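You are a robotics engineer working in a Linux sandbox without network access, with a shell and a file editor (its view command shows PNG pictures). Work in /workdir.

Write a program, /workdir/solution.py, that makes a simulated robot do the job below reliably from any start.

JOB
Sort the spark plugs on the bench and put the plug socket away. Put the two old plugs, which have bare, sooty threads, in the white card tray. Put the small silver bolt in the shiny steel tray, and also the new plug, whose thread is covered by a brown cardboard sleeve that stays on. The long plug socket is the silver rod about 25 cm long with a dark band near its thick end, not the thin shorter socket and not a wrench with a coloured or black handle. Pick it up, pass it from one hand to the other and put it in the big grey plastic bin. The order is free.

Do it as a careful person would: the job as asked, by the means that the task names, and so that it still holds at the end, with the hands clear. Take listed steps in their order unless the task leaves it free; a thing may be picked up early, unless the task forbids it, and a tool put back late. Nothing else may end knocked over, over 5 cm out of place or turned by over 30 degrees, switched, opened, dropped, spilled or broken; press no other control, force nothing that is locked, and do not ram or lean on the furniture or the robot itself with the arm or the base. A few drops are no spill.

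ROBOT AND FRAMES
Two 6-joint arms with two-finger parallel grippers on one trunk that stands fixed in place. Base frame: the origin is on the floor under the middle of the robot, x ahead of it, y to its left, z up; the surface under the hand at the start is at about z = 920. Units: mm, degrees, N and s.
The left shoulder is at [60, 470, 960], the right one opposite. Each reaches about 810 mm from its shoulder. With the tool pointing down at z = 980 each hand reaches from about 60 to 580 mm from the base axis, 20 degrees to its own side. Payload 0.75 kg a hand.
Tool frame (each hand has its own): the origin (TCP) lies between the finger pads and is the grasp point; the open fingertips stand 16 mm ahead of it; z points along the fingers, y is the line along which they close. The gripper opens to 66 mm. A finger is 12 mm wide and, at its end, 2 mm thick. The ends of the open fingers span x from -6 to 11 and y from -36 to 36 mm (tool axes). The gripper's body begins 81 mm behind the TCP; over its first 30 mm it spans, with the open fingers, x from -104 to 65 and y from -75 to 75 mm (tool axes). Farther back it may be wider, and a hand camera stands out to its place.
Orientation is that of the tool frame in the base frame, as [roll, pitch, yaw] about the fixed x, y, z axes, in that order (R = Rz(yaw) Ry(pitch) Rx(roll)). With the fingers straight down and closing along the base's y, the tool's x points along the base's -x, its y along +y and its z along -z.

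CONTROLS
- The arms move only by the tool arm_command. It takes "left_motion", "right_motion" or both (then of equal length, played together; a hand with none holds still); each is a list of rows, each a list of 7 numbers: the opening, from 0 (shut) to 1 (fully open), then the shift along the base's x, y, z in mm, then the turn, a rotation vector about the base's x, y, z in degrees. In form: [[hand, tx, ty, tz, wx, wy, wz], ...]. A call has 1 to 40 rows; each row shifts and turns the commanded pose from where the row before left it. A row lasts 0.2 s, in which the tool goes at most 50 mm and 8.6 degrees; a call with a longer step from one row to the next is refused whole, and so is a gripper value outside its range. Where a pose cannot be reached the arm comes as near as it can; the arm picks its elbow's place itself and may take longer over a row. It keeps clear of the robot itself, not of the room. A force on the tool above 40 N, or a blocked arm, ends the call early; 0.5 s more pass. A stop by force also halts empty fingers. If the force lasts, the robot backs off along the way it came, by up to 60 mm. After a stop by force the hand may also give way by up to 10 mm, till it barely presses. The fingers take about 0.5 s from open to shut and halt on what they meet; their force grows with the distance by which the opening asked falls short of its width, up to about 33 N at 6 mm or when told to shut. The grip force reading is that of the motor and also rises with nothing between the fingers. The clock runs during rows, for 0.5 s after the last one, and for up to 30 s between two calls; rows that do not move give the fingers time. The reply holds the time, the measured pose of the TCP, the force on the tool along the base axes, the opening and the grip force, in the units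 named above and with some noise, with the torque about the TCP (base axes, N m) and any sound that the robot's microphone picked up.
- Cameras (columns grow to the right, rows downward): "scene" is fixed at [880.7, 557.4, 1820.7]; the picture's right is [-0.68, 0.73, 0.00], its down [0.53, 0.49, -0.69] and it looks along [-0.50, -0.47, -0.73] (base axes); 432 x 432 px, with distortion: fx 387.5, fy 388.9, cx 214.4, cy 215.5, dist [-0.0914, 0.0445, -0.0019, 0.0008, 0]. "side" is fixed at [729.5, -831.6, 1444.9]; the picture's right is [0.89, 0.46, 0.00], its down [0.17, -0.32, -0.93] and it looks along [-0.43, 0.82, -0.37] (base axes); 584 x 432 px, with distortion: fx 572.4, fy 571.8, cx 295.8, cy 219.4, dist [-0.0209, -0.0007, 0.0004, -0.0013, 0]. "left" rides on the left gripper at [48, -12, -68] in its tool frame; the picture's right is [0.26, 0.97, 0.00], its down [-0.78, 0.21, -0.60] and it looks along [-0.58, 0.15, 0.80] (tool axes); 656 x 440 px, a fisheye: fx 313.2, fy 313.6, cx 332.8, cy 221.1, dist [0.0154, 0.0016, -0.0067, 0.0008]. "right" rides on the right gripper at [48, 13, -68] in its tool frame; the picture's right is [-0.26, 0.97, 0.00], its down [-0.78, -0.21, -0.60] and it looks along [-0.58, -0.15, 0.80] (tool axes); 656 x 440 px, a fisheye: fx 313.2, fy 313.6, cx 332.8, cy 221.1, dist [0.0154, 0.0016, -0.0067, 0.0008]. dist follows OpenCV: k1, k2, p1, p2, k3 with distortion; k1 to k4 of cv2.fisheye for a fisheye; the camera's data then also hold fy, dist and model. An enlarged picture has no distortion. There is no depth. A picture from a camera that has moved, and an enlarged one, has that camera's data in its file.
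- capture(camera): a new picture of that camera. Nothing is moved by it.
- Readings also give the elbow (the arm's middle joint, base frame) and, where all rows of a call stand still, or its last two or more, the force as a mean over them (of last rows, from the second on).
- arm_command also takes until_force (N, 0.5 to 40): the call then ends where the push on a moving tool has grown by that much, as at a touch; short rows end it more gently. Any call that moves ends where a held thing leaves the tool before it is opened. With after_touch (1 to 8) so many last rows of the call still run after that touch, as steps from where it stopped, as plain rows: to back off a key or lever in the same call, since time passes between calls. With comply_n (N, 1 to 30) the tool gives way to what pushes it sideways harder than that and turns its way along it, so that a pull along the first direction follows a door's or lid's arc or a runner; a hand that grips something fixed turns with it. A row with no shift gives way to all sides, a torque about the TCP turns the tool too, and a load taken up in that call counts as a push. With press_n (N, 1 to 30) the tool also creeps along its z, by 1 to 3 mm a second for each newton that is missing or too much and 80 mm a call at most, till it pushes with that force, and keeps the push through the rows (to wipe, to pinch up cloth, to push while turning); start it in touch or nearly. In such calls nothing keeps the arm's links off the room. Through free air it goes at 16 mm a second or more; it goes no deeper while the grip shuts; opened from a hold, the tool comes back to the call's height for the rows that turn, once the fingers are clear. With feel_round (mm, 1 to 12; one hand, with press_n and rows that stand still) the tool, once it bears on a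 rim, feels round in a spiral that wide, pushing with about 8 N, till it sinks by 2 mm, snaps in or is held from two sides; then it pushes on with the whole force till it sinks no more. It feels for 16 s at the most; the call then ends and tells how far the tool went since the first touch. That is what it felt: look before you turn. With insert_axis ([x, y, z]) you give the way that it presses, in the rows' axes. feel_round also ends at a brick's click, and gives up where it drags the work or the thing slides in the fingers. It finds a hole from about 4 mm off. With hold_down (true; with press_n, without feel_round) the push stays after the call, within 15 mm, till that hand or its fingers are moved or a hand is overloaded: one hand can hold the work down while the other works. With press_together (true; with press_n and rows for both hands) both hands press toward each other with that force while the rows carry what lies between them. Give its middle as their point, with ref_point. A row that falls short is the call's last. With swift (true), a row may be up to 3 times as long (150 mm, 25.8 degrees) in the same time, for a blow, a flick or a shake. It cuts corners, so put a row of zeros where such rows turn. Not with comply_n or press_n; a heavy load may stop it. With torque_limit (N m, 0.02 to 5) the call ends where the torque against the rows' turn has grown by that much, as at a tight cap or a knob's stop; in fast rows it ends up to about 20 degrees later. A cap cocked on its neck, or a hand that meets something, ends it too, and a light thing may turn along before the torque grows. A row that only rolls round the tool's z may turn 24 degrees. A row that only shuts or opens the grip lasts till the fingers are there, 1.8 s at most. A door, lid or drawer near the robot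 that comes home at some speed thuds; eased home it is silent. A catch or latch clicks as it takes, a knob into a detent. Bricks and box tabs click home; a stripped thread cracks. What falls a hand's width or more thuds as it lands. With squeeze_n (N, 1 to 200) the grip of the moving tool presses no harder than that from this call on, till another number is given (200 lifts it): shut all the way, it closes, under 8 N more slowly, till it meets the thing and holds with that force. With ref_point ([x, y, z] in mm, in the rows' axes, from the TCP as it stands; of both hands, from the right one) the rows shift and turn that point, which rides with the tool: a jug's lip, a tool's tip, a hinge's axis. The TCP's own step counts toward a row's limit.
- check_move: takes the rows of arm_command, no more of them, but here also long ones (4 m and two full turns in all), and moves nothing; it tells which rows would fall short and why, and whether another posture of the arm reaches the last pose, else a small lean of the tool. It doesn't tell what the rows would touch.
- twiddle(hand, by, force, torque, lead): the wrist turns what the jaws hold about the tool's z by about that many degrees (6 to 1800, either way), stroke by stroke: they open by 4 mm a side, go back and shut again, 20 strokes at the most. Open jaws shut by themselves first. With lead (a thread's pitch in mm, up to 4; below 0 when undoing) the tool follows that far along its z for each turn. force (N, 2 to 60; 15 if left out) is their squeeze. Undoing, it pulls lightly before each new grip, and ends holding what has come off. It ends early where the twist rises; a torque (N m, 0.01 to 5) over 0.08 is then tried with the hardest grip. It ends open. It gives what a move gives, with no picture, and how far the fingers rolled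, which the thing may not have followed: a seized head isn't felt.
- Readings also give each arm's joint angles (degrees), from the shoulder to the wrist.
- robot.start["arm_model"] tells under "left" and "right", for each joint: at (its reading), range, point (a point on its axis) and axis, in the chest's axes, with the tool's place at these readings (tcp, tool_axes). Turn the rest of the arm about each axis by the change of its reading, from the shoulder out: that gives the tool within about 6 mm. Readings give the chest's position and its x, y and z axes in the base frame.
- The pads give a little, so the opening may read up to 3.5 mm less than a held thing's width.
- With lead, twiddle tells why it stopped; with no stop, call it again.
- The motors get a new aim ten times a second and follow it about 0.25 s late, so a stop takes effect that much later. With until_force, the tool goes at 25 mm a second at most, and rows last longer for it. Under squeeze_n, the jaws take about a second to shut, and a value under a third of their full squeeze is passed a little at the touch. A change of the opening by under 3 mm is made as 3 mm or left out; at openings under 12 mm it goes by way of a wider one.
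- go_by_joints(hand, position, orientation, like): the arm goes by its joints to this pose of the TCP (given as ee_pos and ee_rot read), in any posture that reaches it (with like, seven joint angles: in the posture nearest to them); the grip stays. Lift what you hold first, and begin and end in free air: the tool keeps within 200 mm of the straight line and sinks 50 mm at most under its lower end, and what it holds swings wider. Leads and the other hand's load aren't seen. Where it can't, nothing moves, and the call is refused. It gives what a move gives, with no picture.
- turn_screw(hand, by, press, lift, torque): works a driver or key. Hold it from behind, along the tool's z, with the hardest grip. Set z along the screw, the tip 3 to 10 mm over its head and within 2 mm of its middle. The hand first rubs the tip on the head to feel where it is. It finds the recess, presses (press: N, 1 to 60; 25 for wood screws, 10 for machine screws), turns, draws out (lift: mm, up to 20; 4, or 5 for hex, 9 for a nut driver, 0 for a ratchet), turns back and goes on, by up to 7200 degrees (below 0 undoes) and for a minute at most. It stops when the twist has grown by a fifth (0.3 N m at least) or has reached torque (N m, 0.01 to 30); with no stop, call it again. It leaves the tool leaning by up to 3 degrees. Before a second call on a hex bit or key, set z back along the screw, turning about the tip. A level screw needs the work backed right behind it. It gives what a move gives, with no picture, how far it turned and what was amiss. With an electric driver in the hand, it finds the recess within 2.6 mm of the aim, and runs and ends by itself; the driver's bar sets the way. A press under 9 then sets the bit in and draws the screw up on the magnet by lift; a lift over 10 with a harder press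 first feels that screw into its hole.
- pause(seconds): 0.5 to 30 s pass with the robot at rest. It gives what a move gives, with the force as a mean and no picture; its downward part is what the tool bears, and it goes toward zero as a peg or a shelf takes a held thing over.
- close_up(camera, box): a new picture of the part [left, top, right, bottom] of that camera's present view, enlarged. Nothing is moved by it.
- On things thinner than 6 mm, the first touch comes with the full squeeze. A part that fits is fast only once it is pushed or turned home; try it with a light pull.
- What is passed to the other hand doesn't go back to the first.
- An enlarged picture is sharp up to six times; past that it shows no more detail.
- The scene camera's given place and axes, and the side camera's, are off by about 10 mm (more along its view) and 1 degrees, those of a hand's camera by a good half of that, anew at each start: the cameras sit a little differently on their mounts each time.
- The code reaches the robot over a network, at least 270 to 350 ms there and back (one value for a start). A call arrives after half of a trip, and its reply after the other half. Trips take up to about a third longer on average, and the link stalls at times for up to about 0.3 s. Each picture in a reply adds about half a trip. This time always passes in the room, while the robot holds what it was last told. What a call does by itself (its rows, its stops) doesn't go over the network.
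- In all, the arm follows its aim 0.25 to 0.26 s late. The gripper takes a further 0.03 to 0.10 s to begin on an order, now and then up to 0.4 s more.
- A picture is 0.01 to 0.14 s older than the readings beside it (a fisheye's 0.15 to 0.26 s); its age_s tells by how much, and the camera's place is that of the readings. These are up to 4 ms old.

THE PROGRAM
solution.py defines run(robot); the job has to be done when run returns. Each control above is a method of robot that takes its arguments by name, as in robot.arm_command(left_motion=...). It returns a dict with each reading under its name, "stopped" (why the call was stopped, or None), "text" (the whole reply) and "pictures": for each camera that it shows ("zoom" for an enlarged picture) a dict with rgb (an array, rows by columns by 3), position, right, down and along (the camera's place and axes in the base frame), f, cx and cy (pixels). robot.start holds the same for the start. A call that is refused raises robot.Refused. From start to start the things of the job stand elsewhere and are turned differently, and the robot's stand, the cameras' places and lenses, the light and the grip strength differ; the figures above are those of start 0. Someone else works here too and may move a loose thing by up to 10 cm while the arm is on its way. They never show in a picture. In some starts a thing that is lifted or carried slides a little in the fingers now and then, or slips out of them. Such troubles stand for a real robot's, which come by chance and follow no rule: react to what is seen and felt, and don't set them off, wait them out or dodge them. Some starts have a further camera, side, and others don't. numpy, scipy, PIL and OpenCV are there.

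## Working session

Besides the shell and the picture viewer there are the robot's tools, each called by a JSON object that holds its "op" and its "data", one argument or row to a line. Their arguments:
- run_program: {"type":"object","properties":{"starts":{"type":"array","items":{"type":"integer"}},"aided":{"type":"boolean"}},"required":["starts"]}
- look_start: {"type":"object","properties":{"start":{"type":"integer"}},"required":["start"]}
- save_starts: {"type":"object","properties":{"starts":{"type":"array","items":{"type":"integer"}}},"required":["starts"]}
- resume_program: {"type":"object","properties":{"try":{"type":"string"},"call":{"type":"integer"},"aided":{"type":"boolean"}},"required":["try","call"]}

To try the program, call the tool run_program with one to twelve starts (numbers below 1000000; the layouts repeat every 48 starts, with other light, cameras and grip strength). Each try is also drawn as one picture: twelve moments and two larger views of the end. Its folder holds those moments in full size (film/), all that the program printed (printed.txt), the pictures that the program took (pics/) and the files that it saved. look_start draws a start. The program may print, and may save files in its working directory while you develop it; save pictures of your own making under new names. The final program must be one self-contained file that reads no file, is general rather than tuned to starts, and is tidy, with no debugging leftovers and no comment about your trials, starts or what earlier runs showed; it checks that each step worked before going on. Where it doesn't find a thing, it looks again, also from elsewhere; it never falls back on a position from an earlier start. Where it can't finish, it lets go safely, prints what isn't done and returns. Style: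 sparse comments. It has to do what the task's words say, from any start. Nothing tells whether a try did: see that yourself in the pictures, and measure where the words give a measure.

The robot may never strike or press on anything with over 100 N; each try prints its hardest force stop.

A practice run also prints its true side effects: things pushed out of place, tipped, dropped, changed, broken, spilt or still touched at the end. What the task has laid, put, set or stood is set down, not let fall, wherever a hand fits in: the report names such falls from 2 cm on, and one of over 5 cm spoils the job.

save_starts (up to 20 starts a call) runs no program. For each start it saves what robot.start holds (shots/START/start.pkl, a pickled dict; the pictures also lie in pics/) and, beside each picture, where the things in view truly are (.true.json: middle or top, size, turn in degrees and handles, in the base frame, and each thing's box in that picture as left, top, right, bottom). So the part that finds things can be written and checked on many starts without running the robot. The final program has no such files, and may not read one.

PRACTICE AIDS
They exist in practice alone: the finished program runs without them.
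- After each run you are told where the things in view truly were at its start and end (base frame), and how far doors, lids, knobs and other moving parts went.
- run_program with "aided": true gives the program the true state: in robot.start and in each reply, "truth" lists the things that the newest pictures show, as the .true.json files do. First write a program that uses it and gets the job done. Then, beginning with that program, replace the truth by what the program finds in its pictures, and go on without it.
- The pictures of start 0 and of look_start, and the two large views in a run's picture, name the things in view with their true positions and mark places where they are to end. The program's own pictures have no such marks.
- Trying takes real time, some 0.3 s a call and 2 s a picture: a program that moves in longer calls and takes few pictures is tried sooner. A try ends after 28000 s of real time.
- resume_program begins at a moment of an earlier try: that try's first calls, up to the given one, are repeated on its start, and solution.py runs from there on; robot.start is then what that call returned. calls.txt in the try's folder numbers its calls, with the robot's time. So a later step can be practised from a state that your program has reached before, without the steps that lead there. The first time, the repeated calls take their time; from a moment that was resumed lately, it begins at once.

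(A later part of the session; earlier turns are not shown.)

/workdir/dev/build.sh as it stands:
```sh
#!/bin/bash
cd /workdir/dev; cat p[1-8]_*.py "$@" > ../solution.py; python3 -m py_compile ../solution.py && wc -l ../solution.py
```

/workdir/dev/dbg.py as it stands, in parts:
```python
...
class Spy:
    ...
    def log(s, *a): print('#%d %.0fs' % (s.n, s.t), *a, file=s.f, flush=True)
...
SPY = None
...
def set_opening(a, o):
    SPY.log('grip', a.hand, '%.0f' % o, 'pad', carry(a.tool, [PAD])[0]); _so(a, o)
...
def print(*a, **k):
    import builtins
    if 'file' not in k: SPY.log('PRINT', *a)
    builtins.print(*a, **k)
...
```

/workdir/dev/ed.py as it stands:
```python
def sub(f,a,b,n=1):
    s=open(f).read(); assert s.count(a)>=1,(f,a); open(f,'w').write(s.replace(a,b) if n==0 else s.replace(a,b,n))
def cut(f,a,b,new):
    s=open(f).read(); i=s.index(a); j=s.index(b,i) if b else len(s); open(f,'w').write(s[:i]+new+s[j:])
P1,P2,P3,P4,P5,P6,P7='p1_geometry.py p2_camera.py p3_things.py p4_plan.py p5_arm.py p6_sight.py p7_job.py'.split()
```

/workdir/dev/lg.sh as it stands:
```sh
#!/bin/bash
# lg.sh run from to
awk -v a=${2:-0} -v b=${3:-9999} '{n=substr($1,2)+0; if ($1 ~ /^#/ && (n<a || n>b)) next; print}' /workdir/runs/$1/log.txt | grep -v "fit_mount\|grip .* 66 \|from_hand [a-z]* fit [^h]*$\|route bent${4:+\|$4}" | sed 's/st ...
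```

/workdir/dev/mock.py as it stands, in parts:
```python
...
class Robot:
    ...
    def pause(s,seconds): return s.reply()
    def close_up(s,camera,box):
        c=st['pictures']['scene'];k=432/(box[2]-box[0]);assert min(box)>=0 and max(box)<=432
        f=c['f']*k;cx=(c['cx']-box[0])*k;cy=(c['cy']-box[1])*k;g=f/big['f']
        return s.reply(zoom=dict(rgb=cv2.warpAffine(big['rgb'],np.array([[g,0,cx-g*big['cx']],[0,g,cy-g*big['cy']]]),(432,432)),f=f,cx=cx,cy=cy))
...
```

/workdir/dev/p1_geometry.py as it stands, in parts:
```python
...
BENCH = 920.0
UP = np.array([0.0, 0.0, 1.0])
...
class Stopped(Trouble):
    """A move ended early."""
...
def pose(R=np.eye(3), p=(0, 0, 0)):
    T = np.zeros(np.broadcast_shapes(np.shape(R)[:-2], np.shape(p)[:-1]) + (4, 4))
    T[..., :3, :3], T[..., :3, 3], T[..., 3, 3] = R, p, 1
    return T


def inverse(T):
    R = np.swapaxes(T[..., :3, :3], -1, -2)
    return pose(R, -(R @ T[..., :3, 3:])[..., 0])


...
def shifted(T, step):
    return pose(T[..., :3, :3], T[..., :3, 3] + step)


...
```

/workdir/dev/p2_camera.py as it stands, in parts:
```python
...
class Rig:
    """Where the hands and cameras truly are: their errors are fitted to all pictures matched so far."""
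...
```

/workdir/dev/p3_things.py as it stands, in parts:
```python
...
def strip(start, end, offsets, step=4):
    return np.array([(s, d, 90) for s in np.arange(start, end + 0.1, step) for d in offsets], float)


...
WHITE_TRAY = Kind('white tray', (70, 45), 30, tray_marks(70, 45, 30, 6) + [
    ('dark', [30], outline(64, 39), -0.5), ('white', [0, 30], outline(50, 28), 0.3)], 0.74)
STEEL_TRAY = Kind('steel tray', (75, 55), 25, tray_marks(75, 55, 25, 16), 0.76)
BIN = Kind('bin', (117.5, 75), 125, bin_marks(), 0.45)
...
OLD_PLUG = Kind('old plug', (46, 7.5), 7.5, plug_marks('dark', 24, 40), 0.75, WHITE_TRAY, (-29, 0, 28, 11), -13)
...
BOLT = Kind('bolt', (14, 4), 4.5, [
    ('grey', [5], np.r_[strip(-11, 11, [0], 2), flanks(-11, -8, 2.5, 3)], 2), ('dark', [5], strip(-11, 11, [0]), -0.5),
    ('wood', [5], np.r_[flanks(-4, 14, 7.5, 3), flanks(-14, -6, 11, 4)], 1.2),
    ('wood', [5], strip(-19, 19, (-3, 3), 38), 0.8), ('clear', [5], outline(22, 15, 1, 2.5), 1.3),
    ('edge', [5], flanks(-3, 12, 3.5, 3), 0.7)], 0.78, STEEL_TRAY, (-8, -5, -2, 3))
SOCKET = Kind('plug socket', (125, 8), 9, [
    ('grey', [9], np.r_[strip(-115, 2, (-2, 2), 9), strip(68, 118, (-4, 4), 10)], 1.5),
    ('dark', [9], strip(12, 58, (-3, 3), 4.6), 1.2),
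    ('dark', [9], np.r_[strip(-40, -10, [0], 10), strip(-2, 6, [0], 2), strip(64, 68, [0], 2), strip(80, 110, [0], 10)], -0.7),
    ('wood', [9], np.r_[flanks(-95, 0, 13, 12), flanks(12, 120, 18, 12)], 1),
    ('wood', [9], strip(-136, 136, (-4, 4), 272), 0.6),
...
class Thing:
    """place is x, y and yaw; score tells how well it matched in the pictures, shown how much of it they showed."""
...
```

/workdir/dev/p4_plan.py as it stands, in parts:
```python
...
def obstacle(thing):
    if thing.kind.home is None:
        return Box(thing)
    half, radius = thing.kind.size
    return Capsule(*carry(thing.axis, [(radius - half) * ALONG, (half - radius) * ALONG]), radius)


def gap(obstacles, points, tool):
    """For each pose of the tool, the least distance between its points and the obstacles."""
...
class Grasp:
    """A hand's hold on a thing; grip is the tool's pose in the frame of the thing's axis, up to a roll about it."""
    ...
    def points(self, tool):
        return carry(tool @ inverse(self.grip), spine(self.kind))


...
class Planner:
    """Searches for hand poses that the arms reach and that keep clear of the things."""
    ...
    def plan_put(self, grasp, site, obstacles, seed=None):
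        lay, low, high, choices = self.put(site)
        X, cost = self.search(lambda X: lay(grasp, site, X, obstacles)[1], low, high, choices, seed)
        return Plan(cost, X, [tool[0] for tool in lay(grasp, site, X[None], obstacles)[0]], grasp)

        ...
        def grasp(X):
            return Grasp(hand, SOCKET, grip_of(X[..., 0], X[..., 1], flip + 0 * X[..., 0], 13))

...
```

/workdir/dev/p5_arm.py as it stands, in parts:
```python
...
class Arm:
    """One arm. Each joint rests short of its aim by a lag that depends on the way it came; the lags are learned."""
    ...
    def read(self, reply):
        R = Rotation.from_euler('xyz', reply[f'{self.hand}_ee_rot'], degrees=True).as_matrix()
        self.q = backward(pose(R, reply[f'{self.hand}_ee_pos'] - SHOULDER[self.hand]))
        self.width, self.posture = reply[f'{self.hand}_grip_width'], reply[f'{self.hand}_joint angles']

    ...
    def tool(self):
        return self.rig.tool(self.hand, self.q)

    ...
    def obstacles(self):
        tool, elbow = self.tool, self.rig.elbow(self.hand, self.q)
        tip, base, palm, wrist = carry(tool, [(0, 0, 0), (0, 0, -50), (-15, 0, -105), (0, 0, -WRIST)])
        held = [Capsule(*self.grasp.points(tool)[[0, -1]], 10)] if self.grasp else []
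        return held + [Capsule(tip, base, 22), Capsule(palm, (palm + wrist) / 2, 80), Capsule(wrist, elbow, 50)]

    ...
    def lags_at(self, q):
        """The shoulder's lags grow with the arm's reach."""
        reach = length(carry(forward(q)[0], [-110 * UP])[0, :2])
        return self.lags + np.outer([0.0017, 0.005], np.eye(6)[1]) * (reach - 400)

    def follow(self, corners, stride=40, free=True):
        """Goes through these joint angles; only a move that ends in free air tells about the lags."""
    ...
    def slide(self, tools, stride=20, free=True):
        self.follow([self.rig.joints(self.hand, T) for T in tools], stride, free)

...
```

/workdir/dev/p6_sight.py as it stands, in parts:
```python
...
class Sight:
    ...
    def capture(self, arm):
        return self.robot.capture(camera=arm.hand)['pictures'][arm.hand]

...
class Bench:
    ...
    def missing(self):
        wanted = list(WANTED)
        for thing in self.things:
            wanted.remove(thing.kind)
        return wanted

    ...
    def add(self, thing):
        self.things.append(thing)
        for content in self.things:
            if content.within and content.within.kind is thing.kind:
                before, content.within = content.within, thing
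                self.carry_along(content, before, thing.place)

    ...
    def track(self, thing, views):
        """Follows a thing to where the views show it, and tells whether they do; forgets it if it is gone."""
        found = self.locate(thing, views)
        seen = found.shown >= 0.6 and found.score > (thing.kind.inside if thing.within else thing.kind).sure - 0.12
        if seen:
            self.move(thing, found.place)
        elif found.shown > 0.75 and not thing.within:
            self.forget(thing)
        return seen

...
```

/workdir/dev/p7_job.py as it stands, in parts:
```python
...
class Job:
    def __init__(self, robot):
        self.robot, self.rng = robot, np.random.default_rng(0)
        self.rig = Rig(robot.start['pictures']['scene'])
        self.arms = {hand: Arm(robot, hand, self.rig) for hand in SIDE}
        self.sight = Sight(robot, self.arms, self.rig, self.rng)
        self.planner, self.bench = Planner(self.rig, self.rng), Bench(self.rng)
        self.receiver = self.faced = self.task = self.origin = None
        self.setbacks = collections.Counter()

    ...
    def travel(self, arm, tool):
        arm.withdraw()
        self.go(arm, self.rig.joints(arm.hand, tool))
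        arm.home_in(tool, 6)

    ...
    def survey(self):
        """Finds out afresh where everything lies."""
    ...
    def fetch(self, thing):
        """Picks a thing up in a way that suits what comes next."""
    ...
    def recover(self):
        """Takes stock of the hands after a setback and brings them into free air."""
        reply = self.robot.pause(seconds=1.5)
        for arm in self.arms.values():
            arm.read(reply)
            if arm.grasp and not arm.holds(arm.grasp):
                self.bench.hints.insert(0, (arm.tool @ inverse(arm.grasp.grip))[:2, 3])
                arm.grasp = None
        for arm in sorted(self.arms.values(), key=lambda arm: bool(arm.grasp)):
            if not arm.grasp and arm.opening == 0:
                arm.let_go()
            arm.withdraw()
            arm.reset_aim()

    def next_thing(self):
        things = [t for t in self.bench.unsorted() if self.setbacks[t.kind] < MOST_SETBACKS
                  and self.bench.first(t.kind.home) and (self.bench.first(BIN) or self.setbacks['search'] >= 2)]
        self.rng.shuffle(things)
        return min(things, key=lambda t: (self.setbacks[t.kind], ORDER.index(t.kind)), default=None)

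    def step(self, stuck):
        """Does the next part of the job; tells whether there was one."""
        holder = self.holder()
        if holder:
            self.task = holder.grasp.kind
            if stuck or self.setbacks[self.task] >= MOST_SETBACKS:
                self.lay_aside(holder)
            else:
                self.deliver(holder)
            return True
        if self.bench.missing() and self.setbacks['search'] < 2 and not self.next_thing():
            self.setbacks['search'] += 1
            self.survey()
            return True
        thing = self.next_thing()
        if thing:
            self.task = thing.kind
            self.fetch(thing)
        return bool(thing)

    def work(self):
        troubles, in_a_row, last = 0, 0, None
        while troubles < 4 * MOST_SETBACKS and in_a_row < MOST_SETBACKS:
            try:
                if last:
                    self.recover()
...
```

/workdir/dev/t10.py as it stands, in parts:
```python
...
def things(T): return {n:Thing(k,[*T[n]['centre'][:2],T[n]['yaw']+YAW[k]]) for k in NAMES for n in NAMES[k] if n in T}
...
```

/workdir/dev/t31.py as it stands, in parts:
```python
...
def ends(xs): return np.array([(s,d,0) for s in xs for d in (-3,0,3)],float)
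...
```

```bash
cd /workdir/dev; cat > /tmp/e.py <<'E'
exec(open('ed.py').read())
sub(P6,"""        seen = found.shown >= 0.6 and found.score""","""        enough = 0.45 if thing.kind in (WHITE_TRAY, STEEL_TRAY) else 0.6
        seen = found.shown >= enough and found.score""")
sub(P7,"""        self.receiver = self.faced = self.task = self.origin = None
""","""        self.receiver = self.faced = self.task = self.origin = self.fallen = None
""")
sub(P7,"""                self.bench.hints.insert(0, (arm.tool @ inverse(arm.grasp.grip))[:2, 3])
                arm.grasp = None
""","""                lost_at = (arm.tool @ inverse(arm.grasp.grip))[:3, 3]
                self.bench.hints.insert(0, lost_at[:2])
                self.fallen = arm.grasp.kind if lost_at[2] > BENCH + 50 else None
                arm.grasp = None
""")
sub(P7,"""            self.survey()
            return True
        thing = self.next_thing()
""","""            self.survey()
            return True
        thing = self.next_thing()
""")
sub(P7,"""    def next_thing(self):
""","""    def next_thing(self):
        \"\"\"What to fetch next. A thing that has fallen into its container is taken up once more and set down properly.\"\"\"
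        fallen, self.fallen = self.fallen, None
        if self.bench.things and self.bench.things[-1].kind is fallen:
            return self.bench.things[-1]
""")
sub(P7,"""        if self.bench.missing() and self.setbacks['search'] < 2 and not self.next_thing():
            self.setbacks['search'] += 1
            self.survey()
            return True
        thing = self.next_thing()
        if thing:
            self.task = thing.kind
            self.fetch(thing)
        return bool(thing)
""","""        thing = self.next_thing()
        if thing:
            self.task = thing.kind
            self.fetch(thing)
        elif self.bench.missing() and self.setbacks['search'] < 2:
            self.setbacks['search'] += 1
            self.survey()
        else:
            return False
        return True
""")
E
python3 /tmp/e.py; cat > drop.py <<'E'

_sd = Job.set_down
DROPPED = set()
def set_down(j, arm, site):
    k = arm.grasp.kind
    if k not in DROPPED and k in (OLD_PLUG, BOLT, SOCKET):
        DROPPED.add(k)
        p = j.planner.plan_put(arm.grasp, site, j.bench.obstacles())
        j.travel(arm, p.way[1])
        if k is not SOCKET: arm.slide([shifted(p.way[1], 35 * UP)])
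        arm.set_opening(30); arm.set_opening(0)
        SPY.log('FORCED DROP', k.name)
        raise Stopped('forced drop')
    return _sd(j, arm, site)
Job.set_down = set_down
E
./build.sh dbg.py drop.py
```

```text
1910 ../solution.py
```

{"op": "run_program", "data": {
  "starts": [21,9],
  "aided": true
}}

```text
start 21: the program ran to its end; ended at 796 s after 441 calls; force stops 0; side effects: coil bolt was dropped, not set down; plug socket was dropped, not set down; coil bolt was let fall 7 cm into its place; long spark plug socket was let fall 11 cm into its place; picture: runs/023_start21/film.png
truly, at the start (base frame, mm): old number 1 spark plug middle [365.0, 51.0, 927.0], turned -90.0 degrees; white card tray middle [533.0, 61.0, 935.0], turned 33.0 degrees; old number 2 spark plug middle [385.0, -19.0, 927.0], turned -90.0 degrees; coil bolt middle [415.0, 134.0, 925.0], turned -90.0 degrees; steel parts tray middle [548.0, 371.0, 932.0], turned -73.0 degrees; new spark plug middle [365.0, 202.0, 927.0], turned -87.0 degrees; long spark plug socket middle [429.0, 375.0, 929.0], turned 0.0 degrees; parts bin middle [400.0, -234.0, 982.0], turned -87.0 degrees; cardboard plug sleeve middle [397.0, 201.0, 929.0], turned -87.0 degrees; end flap middle [621.0, -458.0, 947.0], turned to 100.0 degrees (shut 0.0, open 170.0); number 2 plug box middle [610.0, -520.0, 932.0], turned 80.0 degrees; cardboard plug sleeve middle [573.0, -280.0, 927.0], turned -80.0 degrees; cardboard plug sleeve middle [614.0, -354.0, 927.0], turned -150.0 degrees; end flap middle [669.0, -453.0, 953.0], turned to 130.0 degrees (shut 0.0, open 170.0)
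truly, at the end (base frame, mm): old number 1 spark plug middle [545.0, 147.0, 931.0], turned 128.0 degrees; white card tray middle [546.0, 141.0, 935.0], turned 31.0 degrees; old number 2 spark plug middle [551.0, 124.0, 931.0], turned 120.0 degrees; coil bolt middle [554.0, 356.0, 929.0], turned -150.0 degrees; steel parts tray middle [548.0, 371.0, 932.0], turned -73.0 degrees; new spark plug middle [535.0, 369.0, 931.0], turned -160.0 degrees; long spark plug socket middle [358.0, -233.0, 973.0], turned 3.0 degrees; parts bin middle [400.0, -234.0, 982.0], turned -87.0 degrees; cardboard plug sleeve middle [544.0, 338.0, 933.0], turned -160.0 degrees
truly, parts that move: end flap turns from 0 (shut) to 170 (open) degrees: 100 at the start, 100 to 100 on the way, 100 at the end; end flap turns from 0 (shut) to 170 (open) degrees: 130 at the start, 130 to 130 on the way, 130 at the end; end flap turns from 0 (shut) to 170 (open) degrees: 100 at the start, 100 to 100 on the way, 100 at the end; end flap turns from 0 (shut) to 170 (open) degrees: 0 at the start, 0 to 0 on the way, 0 at the end; blue ratchet reverse lever turns from -25 (shut) to 25 (open) degrees: 25 at the start, 25 to 25 on the way, 25 at the end
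Setback: forced drop.
Setback: the left arm was stopped (stopped in row 7 (left hand): the held thing left the tool; the commanded pose is now the measured one).
Setback: the left arm was stopped (stopped in row 4 (left hand): the held thing left the tool; the commanded pose is now the measured one).
Setback: forced drop.
Setback: the bolt is out of reach.
Setback: the bolt is out of reach.
Setback: the bolt is out of reach.
Setback: the bolt is out of reach.
Setback: the bolt is out of reach.
Setback: the bolt is out of reach.
Setback: the bolt is out of reach.
Not done: the bolt isn't known to be in the steel tray.

start 9: the program ran to its end; ended at 1076 s after 512 calls; force stops 0; side effects: parts bin was pushed out of place; coil bolt was dropped, not set down; coil bolt was let fall 6 cm into its place; picture: runs/023_start9/film.png
truly, at the start (base frame, mm): old number 1 spark plug middle [365.0, 151.0, 927.0], turned -90.0 degrees; white card tray middle [544.0, 169.0, 935.0], turned 145.0 degrees; old number 2 spark plug middle [385.0, 81.0, 927.0], turned -90.0 degrees; coil bolt middle [415.0, 234.0, 925.0], turned -90.0 degrees; steel parts tray middle [540.0, 370.0, 932.0], turned -90.0 degrees; new spark plug middle [365.0, 302.0, 927.0], turned -87.0 degrees; long spark plug socket middle [429.0, 475.0, 929.0], turned 0.0 degrees; parts bin middle [405.0, -138.0, 982.0], turned 70.0 degrees; cardboard plug sleeve middle [397.0, 301.0, 929.0], turned -87.0 degrees; number 2 plug box middle [610.0, -420.0, 932.0], turned 80.0 degrees; end flap middle [621.0, -358.0, 947.0], turned to 100.0 degrees (shut 0.0, open 170.0); end flap middle [669.0, -353.0, 953.0], turned to 130.0 degrees (shut 0.0, open 170.0); cardboard plug sleeve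 middle [614.0, -254.0, 927.0], turned -150.0 degrees; blue rag middle [645.0, -635.0, 926.0], its own corners [[573.0, -777.0, 923.0], [578.0, -776.0, 929.0], [580.0, -495.0, 929.0], [576.0, -496.0, 923.0]], 53% lying open
truly, at the end (base frame, mm): old number 1 spark plug middle [530.0, 162.0, 931.0], turned -120.0 degrees; white card tray middle [544.0, 169.0, 935.0], turned 145.0 degrees; old number 2 spark plug middle [553.0, 187.0, 931.0], turned 52.0 degrees; coil bolt middle [549.0, 370.0, 929.0], turned -92.0 degrees; steel parts tray middle [537.0, 370.0, 932.0], turned -90.0 degrees; new spark plug middle [523.0, 370.0, 931.0], turned -174.0 degrees; long spark plug socket middle [339.0, -247.0, 968.0], turned 38.0 degrees; parts bin middle [321.0, -238.0, 982.0], turned 65.0 degrees; cardboard plug sleeve middle [524.0, 338.0, 933.0], turned -174.0 degrees; number 2 plug box middle [610.0, -420.0, 932.0], turned 80.0 degrees
truly, parts that move: end flap turns from 0 (shut) to 170 (open) degrees: 100 at the start, 100 to 100 on the way, 100 at the end; end flap turns from 0 (shut) to 170 (open) degrees: 130 at the start, 130 to 130 on the way, 130 at the end; blue ratchet reverse lever turns from -25 (shut) to 25 (open) degrees: 25 at the start, 25 to 25 on the way, 25 at the end; end flap turns from 0 (shut) to 170 (open) degrees: 0 at the start, 0 to 0 on the way, 0 at the end; end flap turns from 0 (shut) to 170 (open) degrees: 100 at the start, 100 to 100 on the way, 100 at the end
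Setback: forced drop.
Setback: forced drop.
Setback: forced drop.
Setback: the left arm was stopped (stopped in row 3 (left hand): the held thing left the tool; the commanded pose is now the measured one).
Not done: the bolt isn't known to be in the steel tray.
```

```bash
cd /workdir; dev/lg.sh 023_start9 300 520 'face_bin\|from_hand\|locate\|#[0-9]* [0-9]*s search [a-zA-Z]' | grep -n 'FORCED\|truth moved\|approach\|PRINT\|search_in .*[a-z]\|grip\|!!\|touch' | cut -d: -f2- | cut -c1-160 | tail -42
```

```text
#301 634s touch_down 1.0 
#301 634s grip left 0 pad [388.5 85.8 923.7]
#303 637s !! ['row 3 (left hand): the held thing left the tool'] elbows 67.5 90.3
#303 637s PRINT Setback: the left arm was stopped (row 3 (left hand): the held thing left the tool).
#304 640s grip left 22 pad [390.2 85.7 948.6]
#329 681s search_in ['old plug[534 167 -34] err[4 5] 0.76'] 
#331 687s search_in ['new plug[525 367 -87] err[2 -3] 1.00'] 
#341 711s search_in ['new plug[525 367 -87] err[2 -3] 1.00'] 
#355 745s search_in ['old plug[535 168 -34] err[5 6] 0.76'] 
#357 748s search_in ['new plug[525 367 -86] err[2 -3] 1.00'] 
#366 768s approach right plug socket cost 8.1 [-13 -30 0 35 0 1 180 0 1 -1 9] miss [1 -1.6 -1.2]
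#368 771s touch_down 6.1 
#368 771s grip right 23 pad [520.7 46.5 933.3]
#369 773s grip right 0 pad [521.1 44.9 929.9]
#377 794s approach right bin cost 0.1 [0 -0 180 -0 1 -1 7] miss [-0.2 -1.6 -1.3]
#379 798s grip right 22 pad [350.7 -249.9 973.7]
#395 831s approach left old plug cost 3.1 [-2 -9 180 -4 1 20 -181 -16 9 2] miss [0.9 0.4 -0.3]
#397 836s touch_down 0.6 
#397 836s grip left 0 pad [384.8 87.7 922 ]
#403 848s approach left white tray cost 2.8 [-5 20 -183 -16 6 4] miss [-0.2 0.1 1.7]
#405 851s grip left 26 pad [555.8 188.6 932.4]
#406 852s truth moved old number 2 spark plug [552.0, 187.0, 938.0] [553.0, 187.0, 931.0] 52.0 tilt 93 hands [551.6, 181.3, 949.5] [245.5, -469.9, 1194.3]
#429 883s search_in ['new plug[525 367 -86] err[2 -3] 1.00'] 
#432 892s search_in ['plug socket[352 -252 155] err[13 -5] 1.00'] 
#435 900s search_in ['old plug[535 167 -34] err[5 5] 0.76', 'old plug[552 190 140] err[-1 3] 1.00'] 
#443 922s search_in ['new plug[523 369 -88] err[-0 -1] 1.00'] 
#456 954s search_in ['plug socket[350 -251 155] err[11 -4] 1.00'] 
#459 962s search_in ['old plug[536 168 -33] err[6 6] 0.76', 'old plug[553 191 141] err[-0 4] 1.00'] 
#461 966s search_in ['new plug[522 367 -86] err[-1 -3] 1.00'] 
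#479 990s search_in ['new plug[525 367 -86] err[2 -3] 1.00'] 
#482 999s search_in ['plug socket[351 -251 155] err[12 -4] 1.00'] 
#485 1007s search_in ['old plug[535 167 -34] err[5 5] 0.76', 'old plug[552 190 140] err[-1 3] 1.00'] 
#493 1028s search_in ['new plug[522 367 -86] err[-1 -3] 1.00'] 
#506 1060s search_in ['plug socket[350 -251 155] err[11 -4] 1.00'] 
#509 1068s search_in ['old plug[536 167 -34] err[6 5] 0.76', 'old plug[553 191 140] err[0 4] 1.00'] 
#511 1071s search_in ['new plug[523 367 -86] err[-0 -3] 1.00'] 
#512 1076s PRINT Not done: the bolt isn't known to be in the steel tray.
```

```bash
cd /workdir; dev/lg.sh 023_start9 170 300 'face_bin\|from_hand\|locate\|#[0-9]* [0-9]*s search [a-zA-Z]\|search_in\|route\|check_hold' | cut -c1-160 | tail -32; echo; dev/lg.sh 023_start21 60 450 'face_bin\|from_hand\|locate\|#[0-9]* [0-9]*s search [a-zA-Z]\|route\|check_hold\|touch\|search_in \[\]\|look_at\|new plug' | cut -c1-150 | awk '!s[$3 $4 $5 $6 $7]++' | head -40
```

```text
#198 402s look_at [697 419] 1 
#206 418s approach left plug socket cost 1.9 [-25 -0 180 -0] miss [-2.7 -0.5 -1 ]
#208 421s touch_down -0.4 
#208 421s grip left 0 pad [428.6 447.8 919.6]
#215 444s grip right 0 pad [399.9 121.4 1039.4]
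#216 446s grip left 50 pad [447.3 101.1 1049.1]
#221 464s truth moved parts bin [405.0, -138.0, 982.0] [321.0, -238.0, 982.0] 65.0 tilt 0 hands [248.5, 471.1, 1199.0] [443.1, -94.7, 1055.2]
#223 470s grip right 30 pad [478.5 -158.6 1075.6]
#224 472s !! ['heard: thud'] elbows 90.3 54.4
#224 472s grip right 0 pad [479.1 -158.1 1084 ]
#225 473s FORCED DROP plug socket
#225 473s PRINT Setback: forced drop.
#226 476s grip right 22 pad [479.1 -158.3 1085.5]
#240 495s look_at [457 -155] 1 
#243 505s look_at [722 632] 1 
#246 512s look_at [560 -500] 1 
#248 517s look_at [390 -500] 1 
#250 522s look_at [592 -606] 1 
#257 536s look_at [560 100] 1 
#261 546s look_at [560 300] 1 
#264 554s look_at [390 -300] 1 
#266 558s look_at [390 -100] 1 
#268 563s look_at [560 -300] 1 
#272 572s look_at [390 100] 1 
#274 576s look_at [560 500] 1 
#276 580s look_at [390 300] 1 
#279 588s look_at [560 -100] 1 
#282 596s look_at [390 500] 1 
#286 604s look_at [323 -238] 1 
#290 613s look_at [546 170] 1 
#292 617s look_at [538 371] 1 
#299 630s approach left old plug cost 3.3 [-3 -25 0 4 -1 18 -5 14 11 1] miss [0.4 -0.9 0.5]

#62 110s grip left 0 pad [409.9 133.2 918.7]
#66 122s grip left 30 pad [568.8 375 992.2]
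#67 123s grip left 0 pad [569 375.1 992.6]
#68 125s FORCED DROP bolt
#68 125s PRINT Setback: forced drop.
#69 127s grip left 22 pad [569.4 375.1 992.6]
#126 243s approach left old plug cost 2.7 [-0 -17 0 -10 -1 -17 4 -29 6 -12] miss [-0.1 -0.5 -0.1]
#128 247s grip left 22 pad [387.1 -19.3 923.3]
#129 249s grip left 0 pad [387.5 -18.4 922.1]
#132 255s !! ['row 7 (left hand): the held thing left the tool'] elbows 56.3 90.4
#132 255s truth moved white card tray [533.0, 61.0, 935.0] [548.0, 139.0, 935.0] 31.0 tilt 0 hands [449.6, 8.0, 986.4] [246.7, -472.7, 1200.6]
#132 255s PRINT Setback: the left arm was stopped (row 7 (left hand): the held thing left the tool).
#133 257s grip left 22 pad [452 3.2 969.2]
#135 260s reset left [-1.8 0 -16.9] was [-1.4 -0.4 -16.6] time: 259.5 left_ee_pos: [447.2, 8.0, 985.0] left_ee_rot: [-
#193 384s grip left 22 pad [425.6 -61.6 926.7]
#194 386s grip left 0 pad [426 -61.5 925.2]
#196 390s !! ['row 4 (left hand): the held thing left the tool'] elbows 51.4 90.9
#197 392s grip left 22 pad [425.7 -62.3 950.5]
#205 402s reset left [-1.7 -1.6 -18.8] was [-1.6 -2.5 -19.4] time: 402.5 left_ee_pos: [395.0, -39.2, 1027.3] left_ee_rot:
#262 518s approach left plug socket cost 1.9 [-25 -0 0 0] miss [0.6 0.6 -1.8]
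#264 522s grip left 0 pad [427.5 353 919.2]
#275 553s grip right 0 pad [386.4 160.8 1033.2]
#276 554s grip left 50 pad [408.4 118.2 1035.1]
#283 578s grip right 30 pad [334.7 -236.9 1076.6]
#284 580s !! ['heard: thud'] elbows 92.4 95.6
#284 580s grip right 0 pad [335.8 -235.3 1077.8]
#285 581s FORCED DROP plug socket
#286 584s grip right 22 pad [335.9 -235.2 1079.2]
#301 608s search_in ['plug socket[282 -234 -2] err[-76 -1] 0.79'] 
#307 623s PRINT Setback: the bolt is out of reach.
#340 673s grip left 22 pad [414.5 -98.8 928.9]
#341 675s grip left 0 pad [413.9 -97.7 926.9]
#348 687s approach left white tray cost 0.7 [-2 -14 0 -18 4 -1] miss [-1.2 1.3 -1.5]
#350 690s grip left 24 pad [553.7 122.8 931.9]
#366 716s grip left 0 pad [373.2 50 920.8]
#374 732s grip left 26 pad [536.6 141.8 928.3]
#375 734s truth moved old number 1 spark plug [544.0, 147.0, 936.0] [545.0, 147.0, 931.0] 129.0 tilt 93 hands [533.5, 144.9, 948.5] [245.3, -471.2, 11
#441 792s PRINT Not done: the bolt isn't known to be in the steel tray.
#441 792s end cpu 172 wall 1235
```

```bash
cd /workdir; dev/lg.sh 023_start9 209 223 'face_bin' | cut -c1-200; awk '$1>=218 && $1<=223' runs/023_start9/force.txt; sed -n '219,223p' runs/023_start9/calls.txt; ls runs/023_start9/film; echo; dev/lg.sh 022_start9 138 152 'face_bin\|locate' | cut -c1-170
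```

```text
#210 424s check_hold left w 11.2 held err[-1 3 1] slope 90/90 
#210 424s route heights [63 84 128 152 158 169 162 127 113 122 130] 
#211 433s route heights [274 273 269 264 259 253 247 239 231 221 210 198 185 178 169] 
#213 440s check_hold left w 11.2 held err[-5 0 3] slope 91/89 
#215 444s grip right 0 pad [399.9 121.4 1039.4]
#216 446s grip left 50 pad [447.3 101.1 1049.1]
#220 455s check_hold right w 14.4 held err[-5 -4 4] slope 90/88 
#220 455s route heights [121 114 142 145 164 208 178 180 175 160 155 141 145 149 162 164] 
#221 464s truth moved parts bin [405.0, -138.0, 982.0] [321.0, -238.0, 982.0] 65.0 tilt 0 hands [248.5, 471.1, 1199.0] [443.1, -94.7, 1055.2]
#223 470s grip right 30 pad [478.5 -158.6 1075.6]
218 left 15.5 18.7 0.0 106.5 94.5 77.0 -39.3 13.4 -5.6 -4.9
219 left 13.7 18.6 0.0 106.0 93.2 78.9 -39.2 -0.3 -1.8 -8.7
220 left -0.4 -29.7 0.0 90.7 0.2 112.2 -0.1 2.0 -2.3 -8.8
221 right 36.6 19.9 0.0 69.3 22.8 69.2 -3.9 -18.2 -12.7 -12.7
222 right 28.5 24.7 0.0 54.8 19.1 89.7 55.2 -0.6 1.0 -12.1
223 right 28.4 24.5 0.0 54.4 19.7 88.7 54.7 0.9 1.2 -8.5
219 450.7 s arm_command
220 455.2 s arm_command
221 464.5 s arm_command
222 468.9 s arm_command
223 470.1 s arm_command
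00_0s.png
01_47s.png
02_86s.png
03_129s.png
04_185s.png
05_264s.png
06_332s.png
07_464s.png
08_645s.png
09_803s.png
10_940s.png
11_1076s.png

#139 254s grip right 0 pad [397 150.2 1043.9]
#140 256s grip left 50 pad [415 111.4 1046.7]
#143 261s route heights [134 134 151 166 179 192 203 214 223 232 241 248 255 262 268 270] 
#144 268s check_hold right w 15.7 held err[-2 0 -6] slope 92/87 
#144 268s route heights [118 105 120 157 204 245 282 228 197 191 187 162 165 148 143 152 157 171] 
#147 282s from_hand right fit 0.87 2.9mm 0.8deg held err[-1 -1 0] slope 89/93 
#148 282s route heights [162 160 184 217 217 218 243] 
#150 288s from_hand right fit 0.79 0.4mm 0.1deg held err[-0 -1 -0] slope 67/116 
#151 288s route heights [223 214 222 207 175 171 171] 
```

```bash
cd /workdir; python3 - <<'E'
import cv2,numpy as np,glob
a=cv2.imread('runs/023_start9/film/07_464s.png');b=cv2.imread('runs/023_start9/film/06_332s.png');print(a.shape)
cv2.imwrite('/tmp/v.png',np.hstack([b,a]))
E
grep -h 'truth moved' runs/0[12]*/log.txt | grep -i 'bin\|tray' | awk '{print}' | python3 -c "
import sys,re
for l in sys.stdin:
    v=re.findall(r'\[([-\d., ]+)\]',l); a,b=[list(map(float,x.split(','))) for x in v[:2]]
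    d=((a[0]-b[0])**2+(a[1]-b[1])**2)**.5
    if d>15: print(l.strip()[:175],round(d))
"
```

```text
(400, 640, 3)
#159 302s   truth moved parts bin [392.0, -165.0, 982.0] [411.0, -135.0, 983.0] -166.0 tilt 0 hands [410.5, 217.2, 1042.9] [411.2, 180.0, 1057.8] 36
#123 200s   truth moved parts bin [359.0, -131.0, 982.0] [351.0, -148.0, 982.0] 5.0 tilt 0 hands [351.2, 21.2, 1011.5] [244.9, -469.8, 1192.4] 19
#169 380s   truth moved parts bin [503.0, -348.0, 982.0] [496.0, -364.0, 982.0] -21.0 tilt 0 hands [246.4, 469.4, 1190.5] [471.9, -428.1, 1105.5] 17
#225 382s   truth moved steel parts tray [541.0, 349.0, 932.0] [521.0, 286.0, 932.0] 1.0 tilt 0 hands [420.6, 503.4, 965.4] [244.9, -469.1, 1192.4] 66
#132 255s   truth moved white card tray [533.0, 61.0, 935.0] [548.0, 139.0, 935.0] 31.0 tilt 0 hands [449.6, 8.0, 986.4] [246.7, -472.7, 1200.6] 79
#221 464s   truth moved parts bin [405.0, -138.0, 982.0] [321.0, -238.0, 982.0] 65.0 tilt 0 hands [248.5, 471.1, 1199.0] [443.1, -94.7, 1055.2] 131
```

View /tmp/v.png

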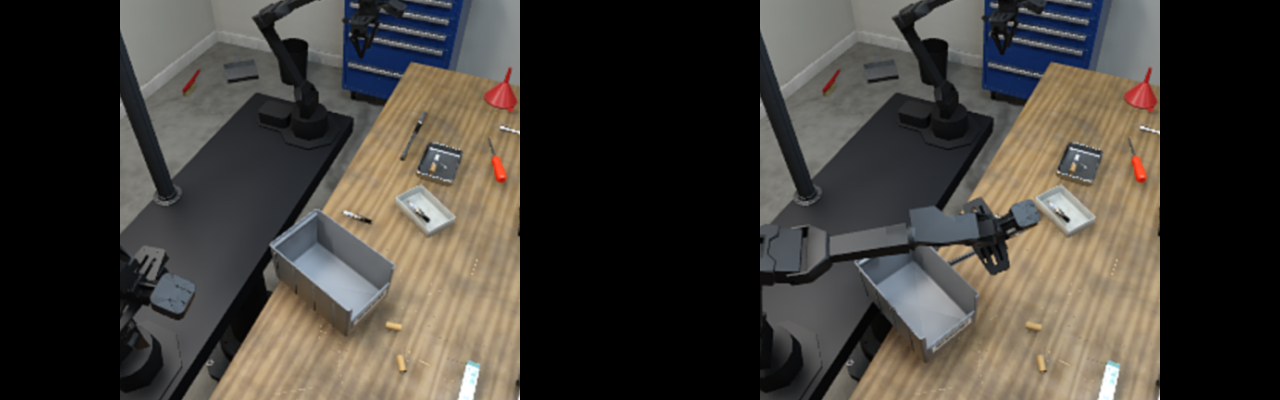

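```bash
cd /workdir; for r in runs/019_* runs/02[023]_*; do echo -n "${r#runs/} "; awk '/approach .* plug socket/{on=1} on && /held err/{s=$0; sub(/.*slope /,"",s); split(s,a,"[/ ]"); e=$0; sub(/.*err\[/,"",e); sub(/\].*/,"",e); gsub(/\./,"",e); gsub(/ +/," ",e); w=($5=="w")?$6:""; printf "%s%s(%s)%d ", substr($4,1,1), w, e, a[1]+a[2]-180} /approach .* bin/{b=1} b && /grip/{on=0;b=0}' $r/log.txt; echo; done | cut -c1-230
```

```text
019_start1 l11.1( 1 -2 -0)0 l11.1( 2 -4 2)-1 r14.0( 3 -6 2)0 r( 3 -3 4)4 r13.8( 4 -3 4)3 
019_start10 l11.2( 3 7 -3)-3 l11.2(-1 4 2)-1 r13.0(-3 1 -1)1 r( 6 -1 4)0 r12.6( 6 -1 4)0 
019_start2 l11.2(-1 2 1)1 l11.2(-2 -2 1)0 r14.3(-3 -1 -3)1 r(-4 1 3)6 r14.3(-4 2 2)6 
019_start22 l11.2( 0 -4 1)0 l11.2(-3 -5 4)-1 r14.4(-4 -7 -4)1 r(-5 -2 2)1 r(-3 -4 3)1 r14.0(-6 -3 3)2 
020_start2 l11.2(-1 3 1)0 l11.2(-3 0 5)0 r15.0(-4 -2 -7)0 r(-5 1 4)1 r13.9(-5 2 4)1 
020_start22 l11.2( 0 -7 2)0 l11.2(-0 -4 5)-1 r16.0( 2 -5 -10)0 r( -8 -15 3)-3 r(-15 -9 -0)-4 r15.6( -8 -14 2)-3 
020_start26 l11.3( 4 -6 0)0 l11.3(-3 -4 1)0 r16.2(-3 -3 -5)0 r(-6 -5 -0)1 r15.9(-6 -4 0)1 
020_start39 l11.2(5 1 1)1 l11.2(2 0 4)0 r14.5( 2 -4 -7)2 r( 1 -4 4)2 r12.4( 2 -3 3)2 
022_start21 l11.2( 2 -4 1)1 l11.2( 1 -2 5)-1 r14.8( -0 -5 -11)1 r( 2 -1 3)-1 r14.8( 1 -1 3)-2 
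022_start25 l11.2(-4 1 1)0 l11.2(-3 4 6)1 r15.6(-3 4 -2)0 r(-0 5 -2)2 r15.6( 1 6 -2)3 
022_start30 l11.2(-10 2 -0)0 l11.2(-9 3 5)0 r17.5(-8 0 -9)0 r(-11 1 1)0 r15.5(-11 1 -1)0 
022_start37 l11.4(-2 4 2)0 l11.4(-2 3 3)-1 r14.5(-3 2 -5)0 r(3 2 1)-2 r13.2(2 3 2)-1 
022_start5 l11.2(-1 -1 0)0 l11.2(1 1 3)0 r16.4( 1 -2 -8)2 r(-0 3 3)1 r(-2 -1 1)2 r14.6(-0 2 2)3 
022_start9 l11.2(-1 -0 2)0 l11.2(-2 -2 6)0 r15.7(-2 0 -6)-1 r(-1 -1 0)2 r(-0 -1 -0)3 r15.7(-0 -1 -0)3 
023_start21 l11.2( 1 -3 1)0 l11.2( 2 -3 6)-1 r15.5( 5 -5 -10)0 l13.0(-0 -2 -1)1 l(-1 -3 -1)0 l13.0(-0 -3 -1)1 l14.8(-1 -1 0)1 l( 4 -1 2)1 l14.8( 3 -0 1)1 
023_start9 l11.2(-1 3 1)0 l11.2(-5 0 3)0 r14.4(-5 -4 4)-2 r11.2(-2 0 -1)-1 r(-1 -1 -7)-8 r11.2(-1 -1 -7)-8 
```

```bash
cd /workdir/dev; cat > exp_peek.py <<'E'

def run(robot):
    s = robot.start
    print([(t['name'], t['centre'], t['yaw'], t['tilt']) for t in s.get('truth', []) if 'socket' in t['name'] or 'bin' in t['name']], s['right_ee_pos'], s['right_ee_rot'], s['right_grip_width'])
    a = robot.capture(camera='right'); b = robot.close_up(camera='scene', box=[40, 130, 240, 330])
    print([(t['name'], t['centre'], t['yaw'], t['tilt']) for t in b.get('truth', []) if 'socket' in t['name'] or 'bin' in t['name']])
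    cv2.imwrite('a.png', a['pictures']['right']['rgb'][..., ::-1]); cv2.imwrite('b.png', b['pictures']['zoom']['rgb'][..., ::-1])
E
./build.sh exp_peek.py; sed -n '/^#199/,/^#216/p' ../runs/023_start9/log.txt | grep -v locate | cut -c1-160 | tail -12
```

```text
1807 ../solution.py
```

{"op": "resume_program", "data": {
  "try": "023_start9",
  "call": 221,
  "aided": true
}}

```text
start 9: the program ran to its end; ended at 466 s after 2 calls; force stops 0; side effects: parts bin was pushed out of place; plug socket is still touched; coil bolt was dropped, not set down; coil bolt was let fall 6 cm into its place; picture: runs/024_start9/film.png
truly, at the start (base frame, mm): old number 1 spark plug middle [365.0, 151.0, 927.0], turned -90.0 degrees; white card tray middle [544.0, 169.0, 935.0], turned 145.0 degrees; old number 2 spark plug middle [385.0, 81.0, 927.0], turned -90.0 degrees; coil bolt middle [415.0, 234.0, 925.0], turned -90.0 degrees; steel parts tray middle [540.0, 370.0, 932.0], turned -90.0 degrees; new spark plug middle [365.0, 302.0, 927.0], turned -87.0 degrees; long spark plug socket middle [429.0, 475.0, 929.0], turned 0.0 degrees; parts bin middle [405.0, -138.0, 982.0], turned 70.0 degrees; cardboard plug sleeve middle [397.0, 301.0, 929.0], turned -87.0 degrees; number 2 plug box middle [610.0, -420.0, 932.0], turned 80.0 degrees; end flap middle [621.0, -358.0, 947.0], turned to 100.0 degrees (shut 0.0, open 170.0); end flap middle [669.0, -353.0, 953.0], turned to 130.0 degrees (shut 0.0, open 170.0); cardboard plug sleeve middle [614.0, -254.0, 927.0], turned -150.0 degrees; blue rag middle [645.0, -635.0, 926.0], its own corners [[573.0, -777.0, 923.0], [578.0, -776.0, 929.0], [580.0, -495.0, 929.0], [576.0, -496.0, 923.0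]], 53% lying open
truly, at the end (base frame, mm): old number 1 spark plug middle [530.0, 162.0, 931.0], turned -120.0 degrees; white card tray middle [544.0, 169.0, 935.0], turned 145.0 degrees; old number 2 spark plug middle [385.0, 81.0, 927.0], turned -90.0 degrees; coil bolt middle [549.0, 370.0, 929.0], turned -92.0 degrees; steel parts tray middle [537.0, 370.0, 932.0], turned -90.0 degrees; new spark plug middle [523.0, 370.0, 931.0], turned -174.0 degrees; long spark plug socket middle [427.0, -106.0, 1049.0], turned 154.0 degrees; parts bin middle [321.0, -238.0, 982.0], turned 65.0 degrees; cardboard plug sleeve middle [573.0, -180.0, 927.0], turned -80.0 degrees; cardboard plug sleeve middle [614.0, -254.0, 927.0], turned -150.0 degrees; end flap middle [621.0, -358.0, 947.0], turned to 100.0 degrees (shut 0.0, open 170.0); end flap middle [669.0, -353.0, 953.0], turned to 130.0 degrees (shut 0.0, open 170.0); number 3 plug box middle [750.0, -250.0, 932.0], turned -90.0 degrees; number 2 plug box middle [610.0, -420.0, 932.0], turned 80.0 degrees; end flap middle [750.0, -300.0, 932.0], turned to 0.0 degrees (shut 0.0, open 170.0); cardboard plug sleeve middle [524.0, 338.0, 933.0], turned -174.0 degrees
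truly, parts that move: end flap turns from 0 (shut) to 170 (open) degrees: 100 at the start, 100 to 100 on the way, 100 at the end; end flap turns from 0 (shut) to 170 (open) degrees: 130 at the start, 130 to 130 on the way, 130 at the end; end flap turns from 0 (shut) to 170 (open) degrees: 0 at the start, 0 to 0 on the way, 0 at the end
[('long spark plug socket', [427.0, -105.0, 1048.0], 154.0, 127), ('parts bin', [321.0, -238.0, 982.0], 65.0, 0)] [443.2, -94.6, 1055.0] [157.0, 21.5, -148.0] 14.4
[('long spark plug socket', [427.0, -106.0, 1049.0], 154.0, 127), ('parts bin', [321.0, -238.0, 982.0], 65.0, 0)]
```

```bash
cd /workdir/dev; grep ' right ' ../runs/023_start9/force.txt | awk '$1>205 && $1<=221'; cat > exp_peek.py <<'E'

def run(robot):
    np.set_printoptions(suppress=True, linewidth=200, precision=0)
    r = robot.capture(camera='scene'); scene = r['pictures']['scene']
    rig = Rig(scene); arm = Arm(robot, 'right', rig); arm.opening = 0
    def rod(r): return next(t for t in r['truth'] if 'long' in t['name'])
    def bin_(r): return next(t for t in r['truth'] if 'parts bin' in t['name'])
    t = rod(r); print(t['centre'], t['yaw'], t['tilt'], robot.start['right_ee_pos'], robot.start['right_ee_rot'])
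    a = np.radians(t['yaw'] + 90); d = np.array([np.cos(a), np.sin(a), 0])
    if d @ (arm.tool[:3, 3] - t['centre']) < 0: d = -d
    axis = pose(np.stack([d, np.cross(UP, d), UP], 1), t['centre'])
    g = Grasp('right', SOCKET, inverse(axis) @ arm.tool); print('rod in tool', np.round(inverse(g.grip)[:3, [0, 3]].T, 2).tolist())
    pl = Planner(rig, np.random.default_rng(0)); pl.edge = 290
    crate = Thing(BIN, [405, -138, -20]); obs = [obstacle(crate), obstacle(Thing(WHITE_TRAY, [544, 169, 145]))]
    route = pl.route('right', arm.q, np.array([28.5, 24.7, 54.8, 19.1, 89.7, 55.2]), 14, obs, g)
    arm.aim = arm.q - arm.lags_at(arm.q)[1] * [0, 1, 1, 0, 0, 0]
    send, path = arm.send, []
    arm.send = lambda aims: path.extend(aims); arm.aim_known = False
    arm.follow(route, 30)
    for i in range(0, len(path), 5):
        send(path[i:i + 5]); r = robot.pause(seconds=0.5); ends = g.points(arm.tool)[[0, -1]]
        print(i, arm.tool[:3, 3], 'tip', ends[0], 'model %.0f' % np.degrees(np.arccos((ends[1] - ends[0])[2] / 240)), 'true', rod(r)['tilt'], 'y_z %.2f' % arm.tool[2, 1], 'gap %.0f' % gap(obs[:1], g.points(arm.tool)[None], arm.tool[None])[0], bin_(r)['centre'][:2], arm.width)
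E
./build.sh exp_peek.py
```

```text
212 right 52.8 21.6 0.0 71.1 30.9 41.0 -135.2 -5.8 -8.3 0.5
214 right 55.4 34.0 0.0 59.4 29.0 39.1 -132.1 -13.1 -19.9 -3.9
215 right 55.6 34.0 0.0 59.4 28.6 38.4 -131.6 9.8 13.4 -2.2
216 right 55.8 33.8 0.0 59.4 28.2 38.4 -130.9 3.9 4.7 0.0
221 right 36.6 19.9 0.0 69.3 22.8 69.2 -3.9 -18.2 -12.7 -12.7
1822 ../solution.py
```

{"op": "resume_program", "data": {
  "try": "023_start9",
  "call": 220,
  "aided": true
}}

```text
start 9: the program ran to its end; ended at 494 s after 25 calls; force stops 0; side effects: parts bin was pushed out of place; plug socket is still touched; coil bolt was dropped, not set down; coil bolt was let fall 6 cm into its place; picture: runs/025_start9/film.png
truly, at the start (base frame, mm): old number 1 spark plug middle [365.0, 151.0, 927.0], turned -90.0 degrees; white card tray middle [544.0, 169.0, 935.0], turned 145.0 degrees; old number 2 spark plug middle [385.0, 81.0, 927.0], turned -90.0 degrees; coil bolt middle [415.0, 234.0, 925.0], turned -90.0 degrees; steel parts tray middle [540.0, 370.0, 932.0], turned -90.0 degrees; new spark plug middle [365.0, 302.0, 927.0], turned -87.0 degrees; long spark plug socket middle [429.0, 475.0, 929.0], turned 0.0 degrees; parts bin middle [405.0, -138.0, 982.0], turned 70.0 degrees; cardboard plug sleeve middle [397.0, 301.0, 929.0], turned -87.0 degrees; number 2 plug box middle [610.0, -420.0, 932.0], turned 80.0 degrees; end flap middle [621.0, -358.0, 947.0], turned to 100.0 degrees (shut 0.0, open 170.0); end flap middle [669.0, -353.0, 953.0], turned to 130.0 degrees (shut 0.0, open 170.0); cardboard plug sleeve middle [614.0, -254.0, 927.0], turned -150.0 degrees; blue rag middle [645.0, -635.0, 926.0], its own corners [[573.0, -777.0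, 923.0], [578.0, -776.0, 929.0], [580.0, -495.0, 929.0], [576.0, -496.0, 923.0]], 53% lying open
truly, at the end (base frame, mm): old number 1 spark plug middle [530.0, 162.0, 931.0], turned -120.0 degrees; white card tray middle [544.0, 169.0, 935.0], turned 145.0 degrees; old number 2 spark plug middle [385.0, 81.0, 927.0], turned -90.0 degrees; coil bolt middle [549.0, 370.0, 929.0], turned -92.0 degrees; steel parts tray middle [537.0, 370.0, 932.0], turned -90.0 degrees; new spark plug middle [523.0, 370.0, 931.0], turned -174.0 degrees; long spark plug socket middle [457.0, -160.0, 1069.0], turned 70.0 degrees; parts bin middle [319.0, -235.0, 982.0], turned 65.0 degrees; cardboard plug sleeve middle [573.0, -180.0, 927.0], turned -80.0 degrees; cardboard plug sleeve middle [614.0, -254.0, 927.0], turned -150.0 degrees; end flap middle [621.0, -358.0, 947.0], turned to 100.0 degrees (shut 0.0, open 170.0); end flap middle [669.0, -353.0, 953.0], turned to 130.0 degrees (shut 0.0, open 170.0); number 3 plug box middle [750.0, -250.0, 932.0], turned -90.0 degrees; number 2 plug box middle [610.0, -420.0, 932.0], turned 80.0 degrees; number 1 plug box middle [690.0, -410.0, 932.0], turned 110.0 degrees; blue ratchet reverse lever middle [840.0, -203.0, 937.0], turned to 25.0 degrees (shut -25.0, open 25.0)
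truly, parts that move: end flap turns from 0 (shut) to 170 (open) degrees: 100 at the start, 100 to 100 on the way, 100 at the end; end flap turns from 0 (shut) to 170 (open) degrees: 130 at the start, 130 to 130 on the way, 130 at the end; end flap turns from 0 (shut) to 170 (open) degrees: 0 at the start, 0 to 0 on the way, 0 at the end; end flap turns from 0 (shut) to 170 (open) degrees: 100 at the start, 100 to 100 on the way, 100 at the end; blue ratchet reverse lever turns from -25 (shut) to 25 (open) degrees: 25 at the start, 25 to 25 on the way, 25 at the end
[416.0, 108.0, 1053.0] -87.0 88 [385.8, 113.4, 1042.8] [-126.3, -4.2, -9.8]
rod in tool [[-0.97, 0.07, -0.22], [31.34, -6.28, -4.84]]
0 [ 399.   97. 1031.] tip [ 547.   76. 1011.] model 79 true 100 y_z -0.77 gap 40 [405.0, -138.0] 14.4
5 [ 387.   53. 1066.] tip [ 525.   12. 1020.] model 69 true 114 y_z -0.72 gap 40 [405.0, -138.0] 14.4
10 [ 350.  -27. 1065.] tip [465. -91. 991.] model 57 true 127 y_z -0.59 gap -11 [399.0, -146.0] 14.4
15 [ 349.  -57. 1064.] tip [ 428. -142.  969.] model 46 true 138 y_z -0.41 gap 32 [368.0, -189.0] 14.4
20 [ 375.  -60. 1075.] tip [ 413. -156.  965.] model 39 true 146 y_z -0.21 gap 34 [356.0, -202.0] 14.4
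25 [ 404.  -64. 1075.] tip [ 394. -164.  963.] model 37 true 147 y_z 0.01 gap 32 [338.0, -219.0] 14.4
30 [ 419.  -78. 1070.] tip [ 365. -172.  966.] model 42 true 142 y_z 0.19 gap 27 [328.0, -228.0] 14.4
35 [ 439.  -85. 1071.] tip [ 350. -165.  980.] model 49 true 134 y_z 0.31 gap 29 [328.0, -228.0] 14.4
40 [ 449. -109. 1042.] tip [ 324. -164.  980.] model 62 true 120 y_z 0.41 gap 20 [320.0, -234.0] 14.4
45 [ 453. -134. 1037.] tip [ 308. -154. 1001.] model 73 true 108 y_z 0.42 gap 23 [319.0, -235.0] 14.4
50 [ 478. -148. 1059.] tip [ 330. -127. 1041.] model 80 true 100 y_z 0.40 gap 30 [319.0, -235.0] 14.4
55 [ 480. -169. 1063.] tip [ 340. -114. 1061.] model 86 true 94 y_z 0.33 gap 30 [319.0, -235.0] 14.4
```

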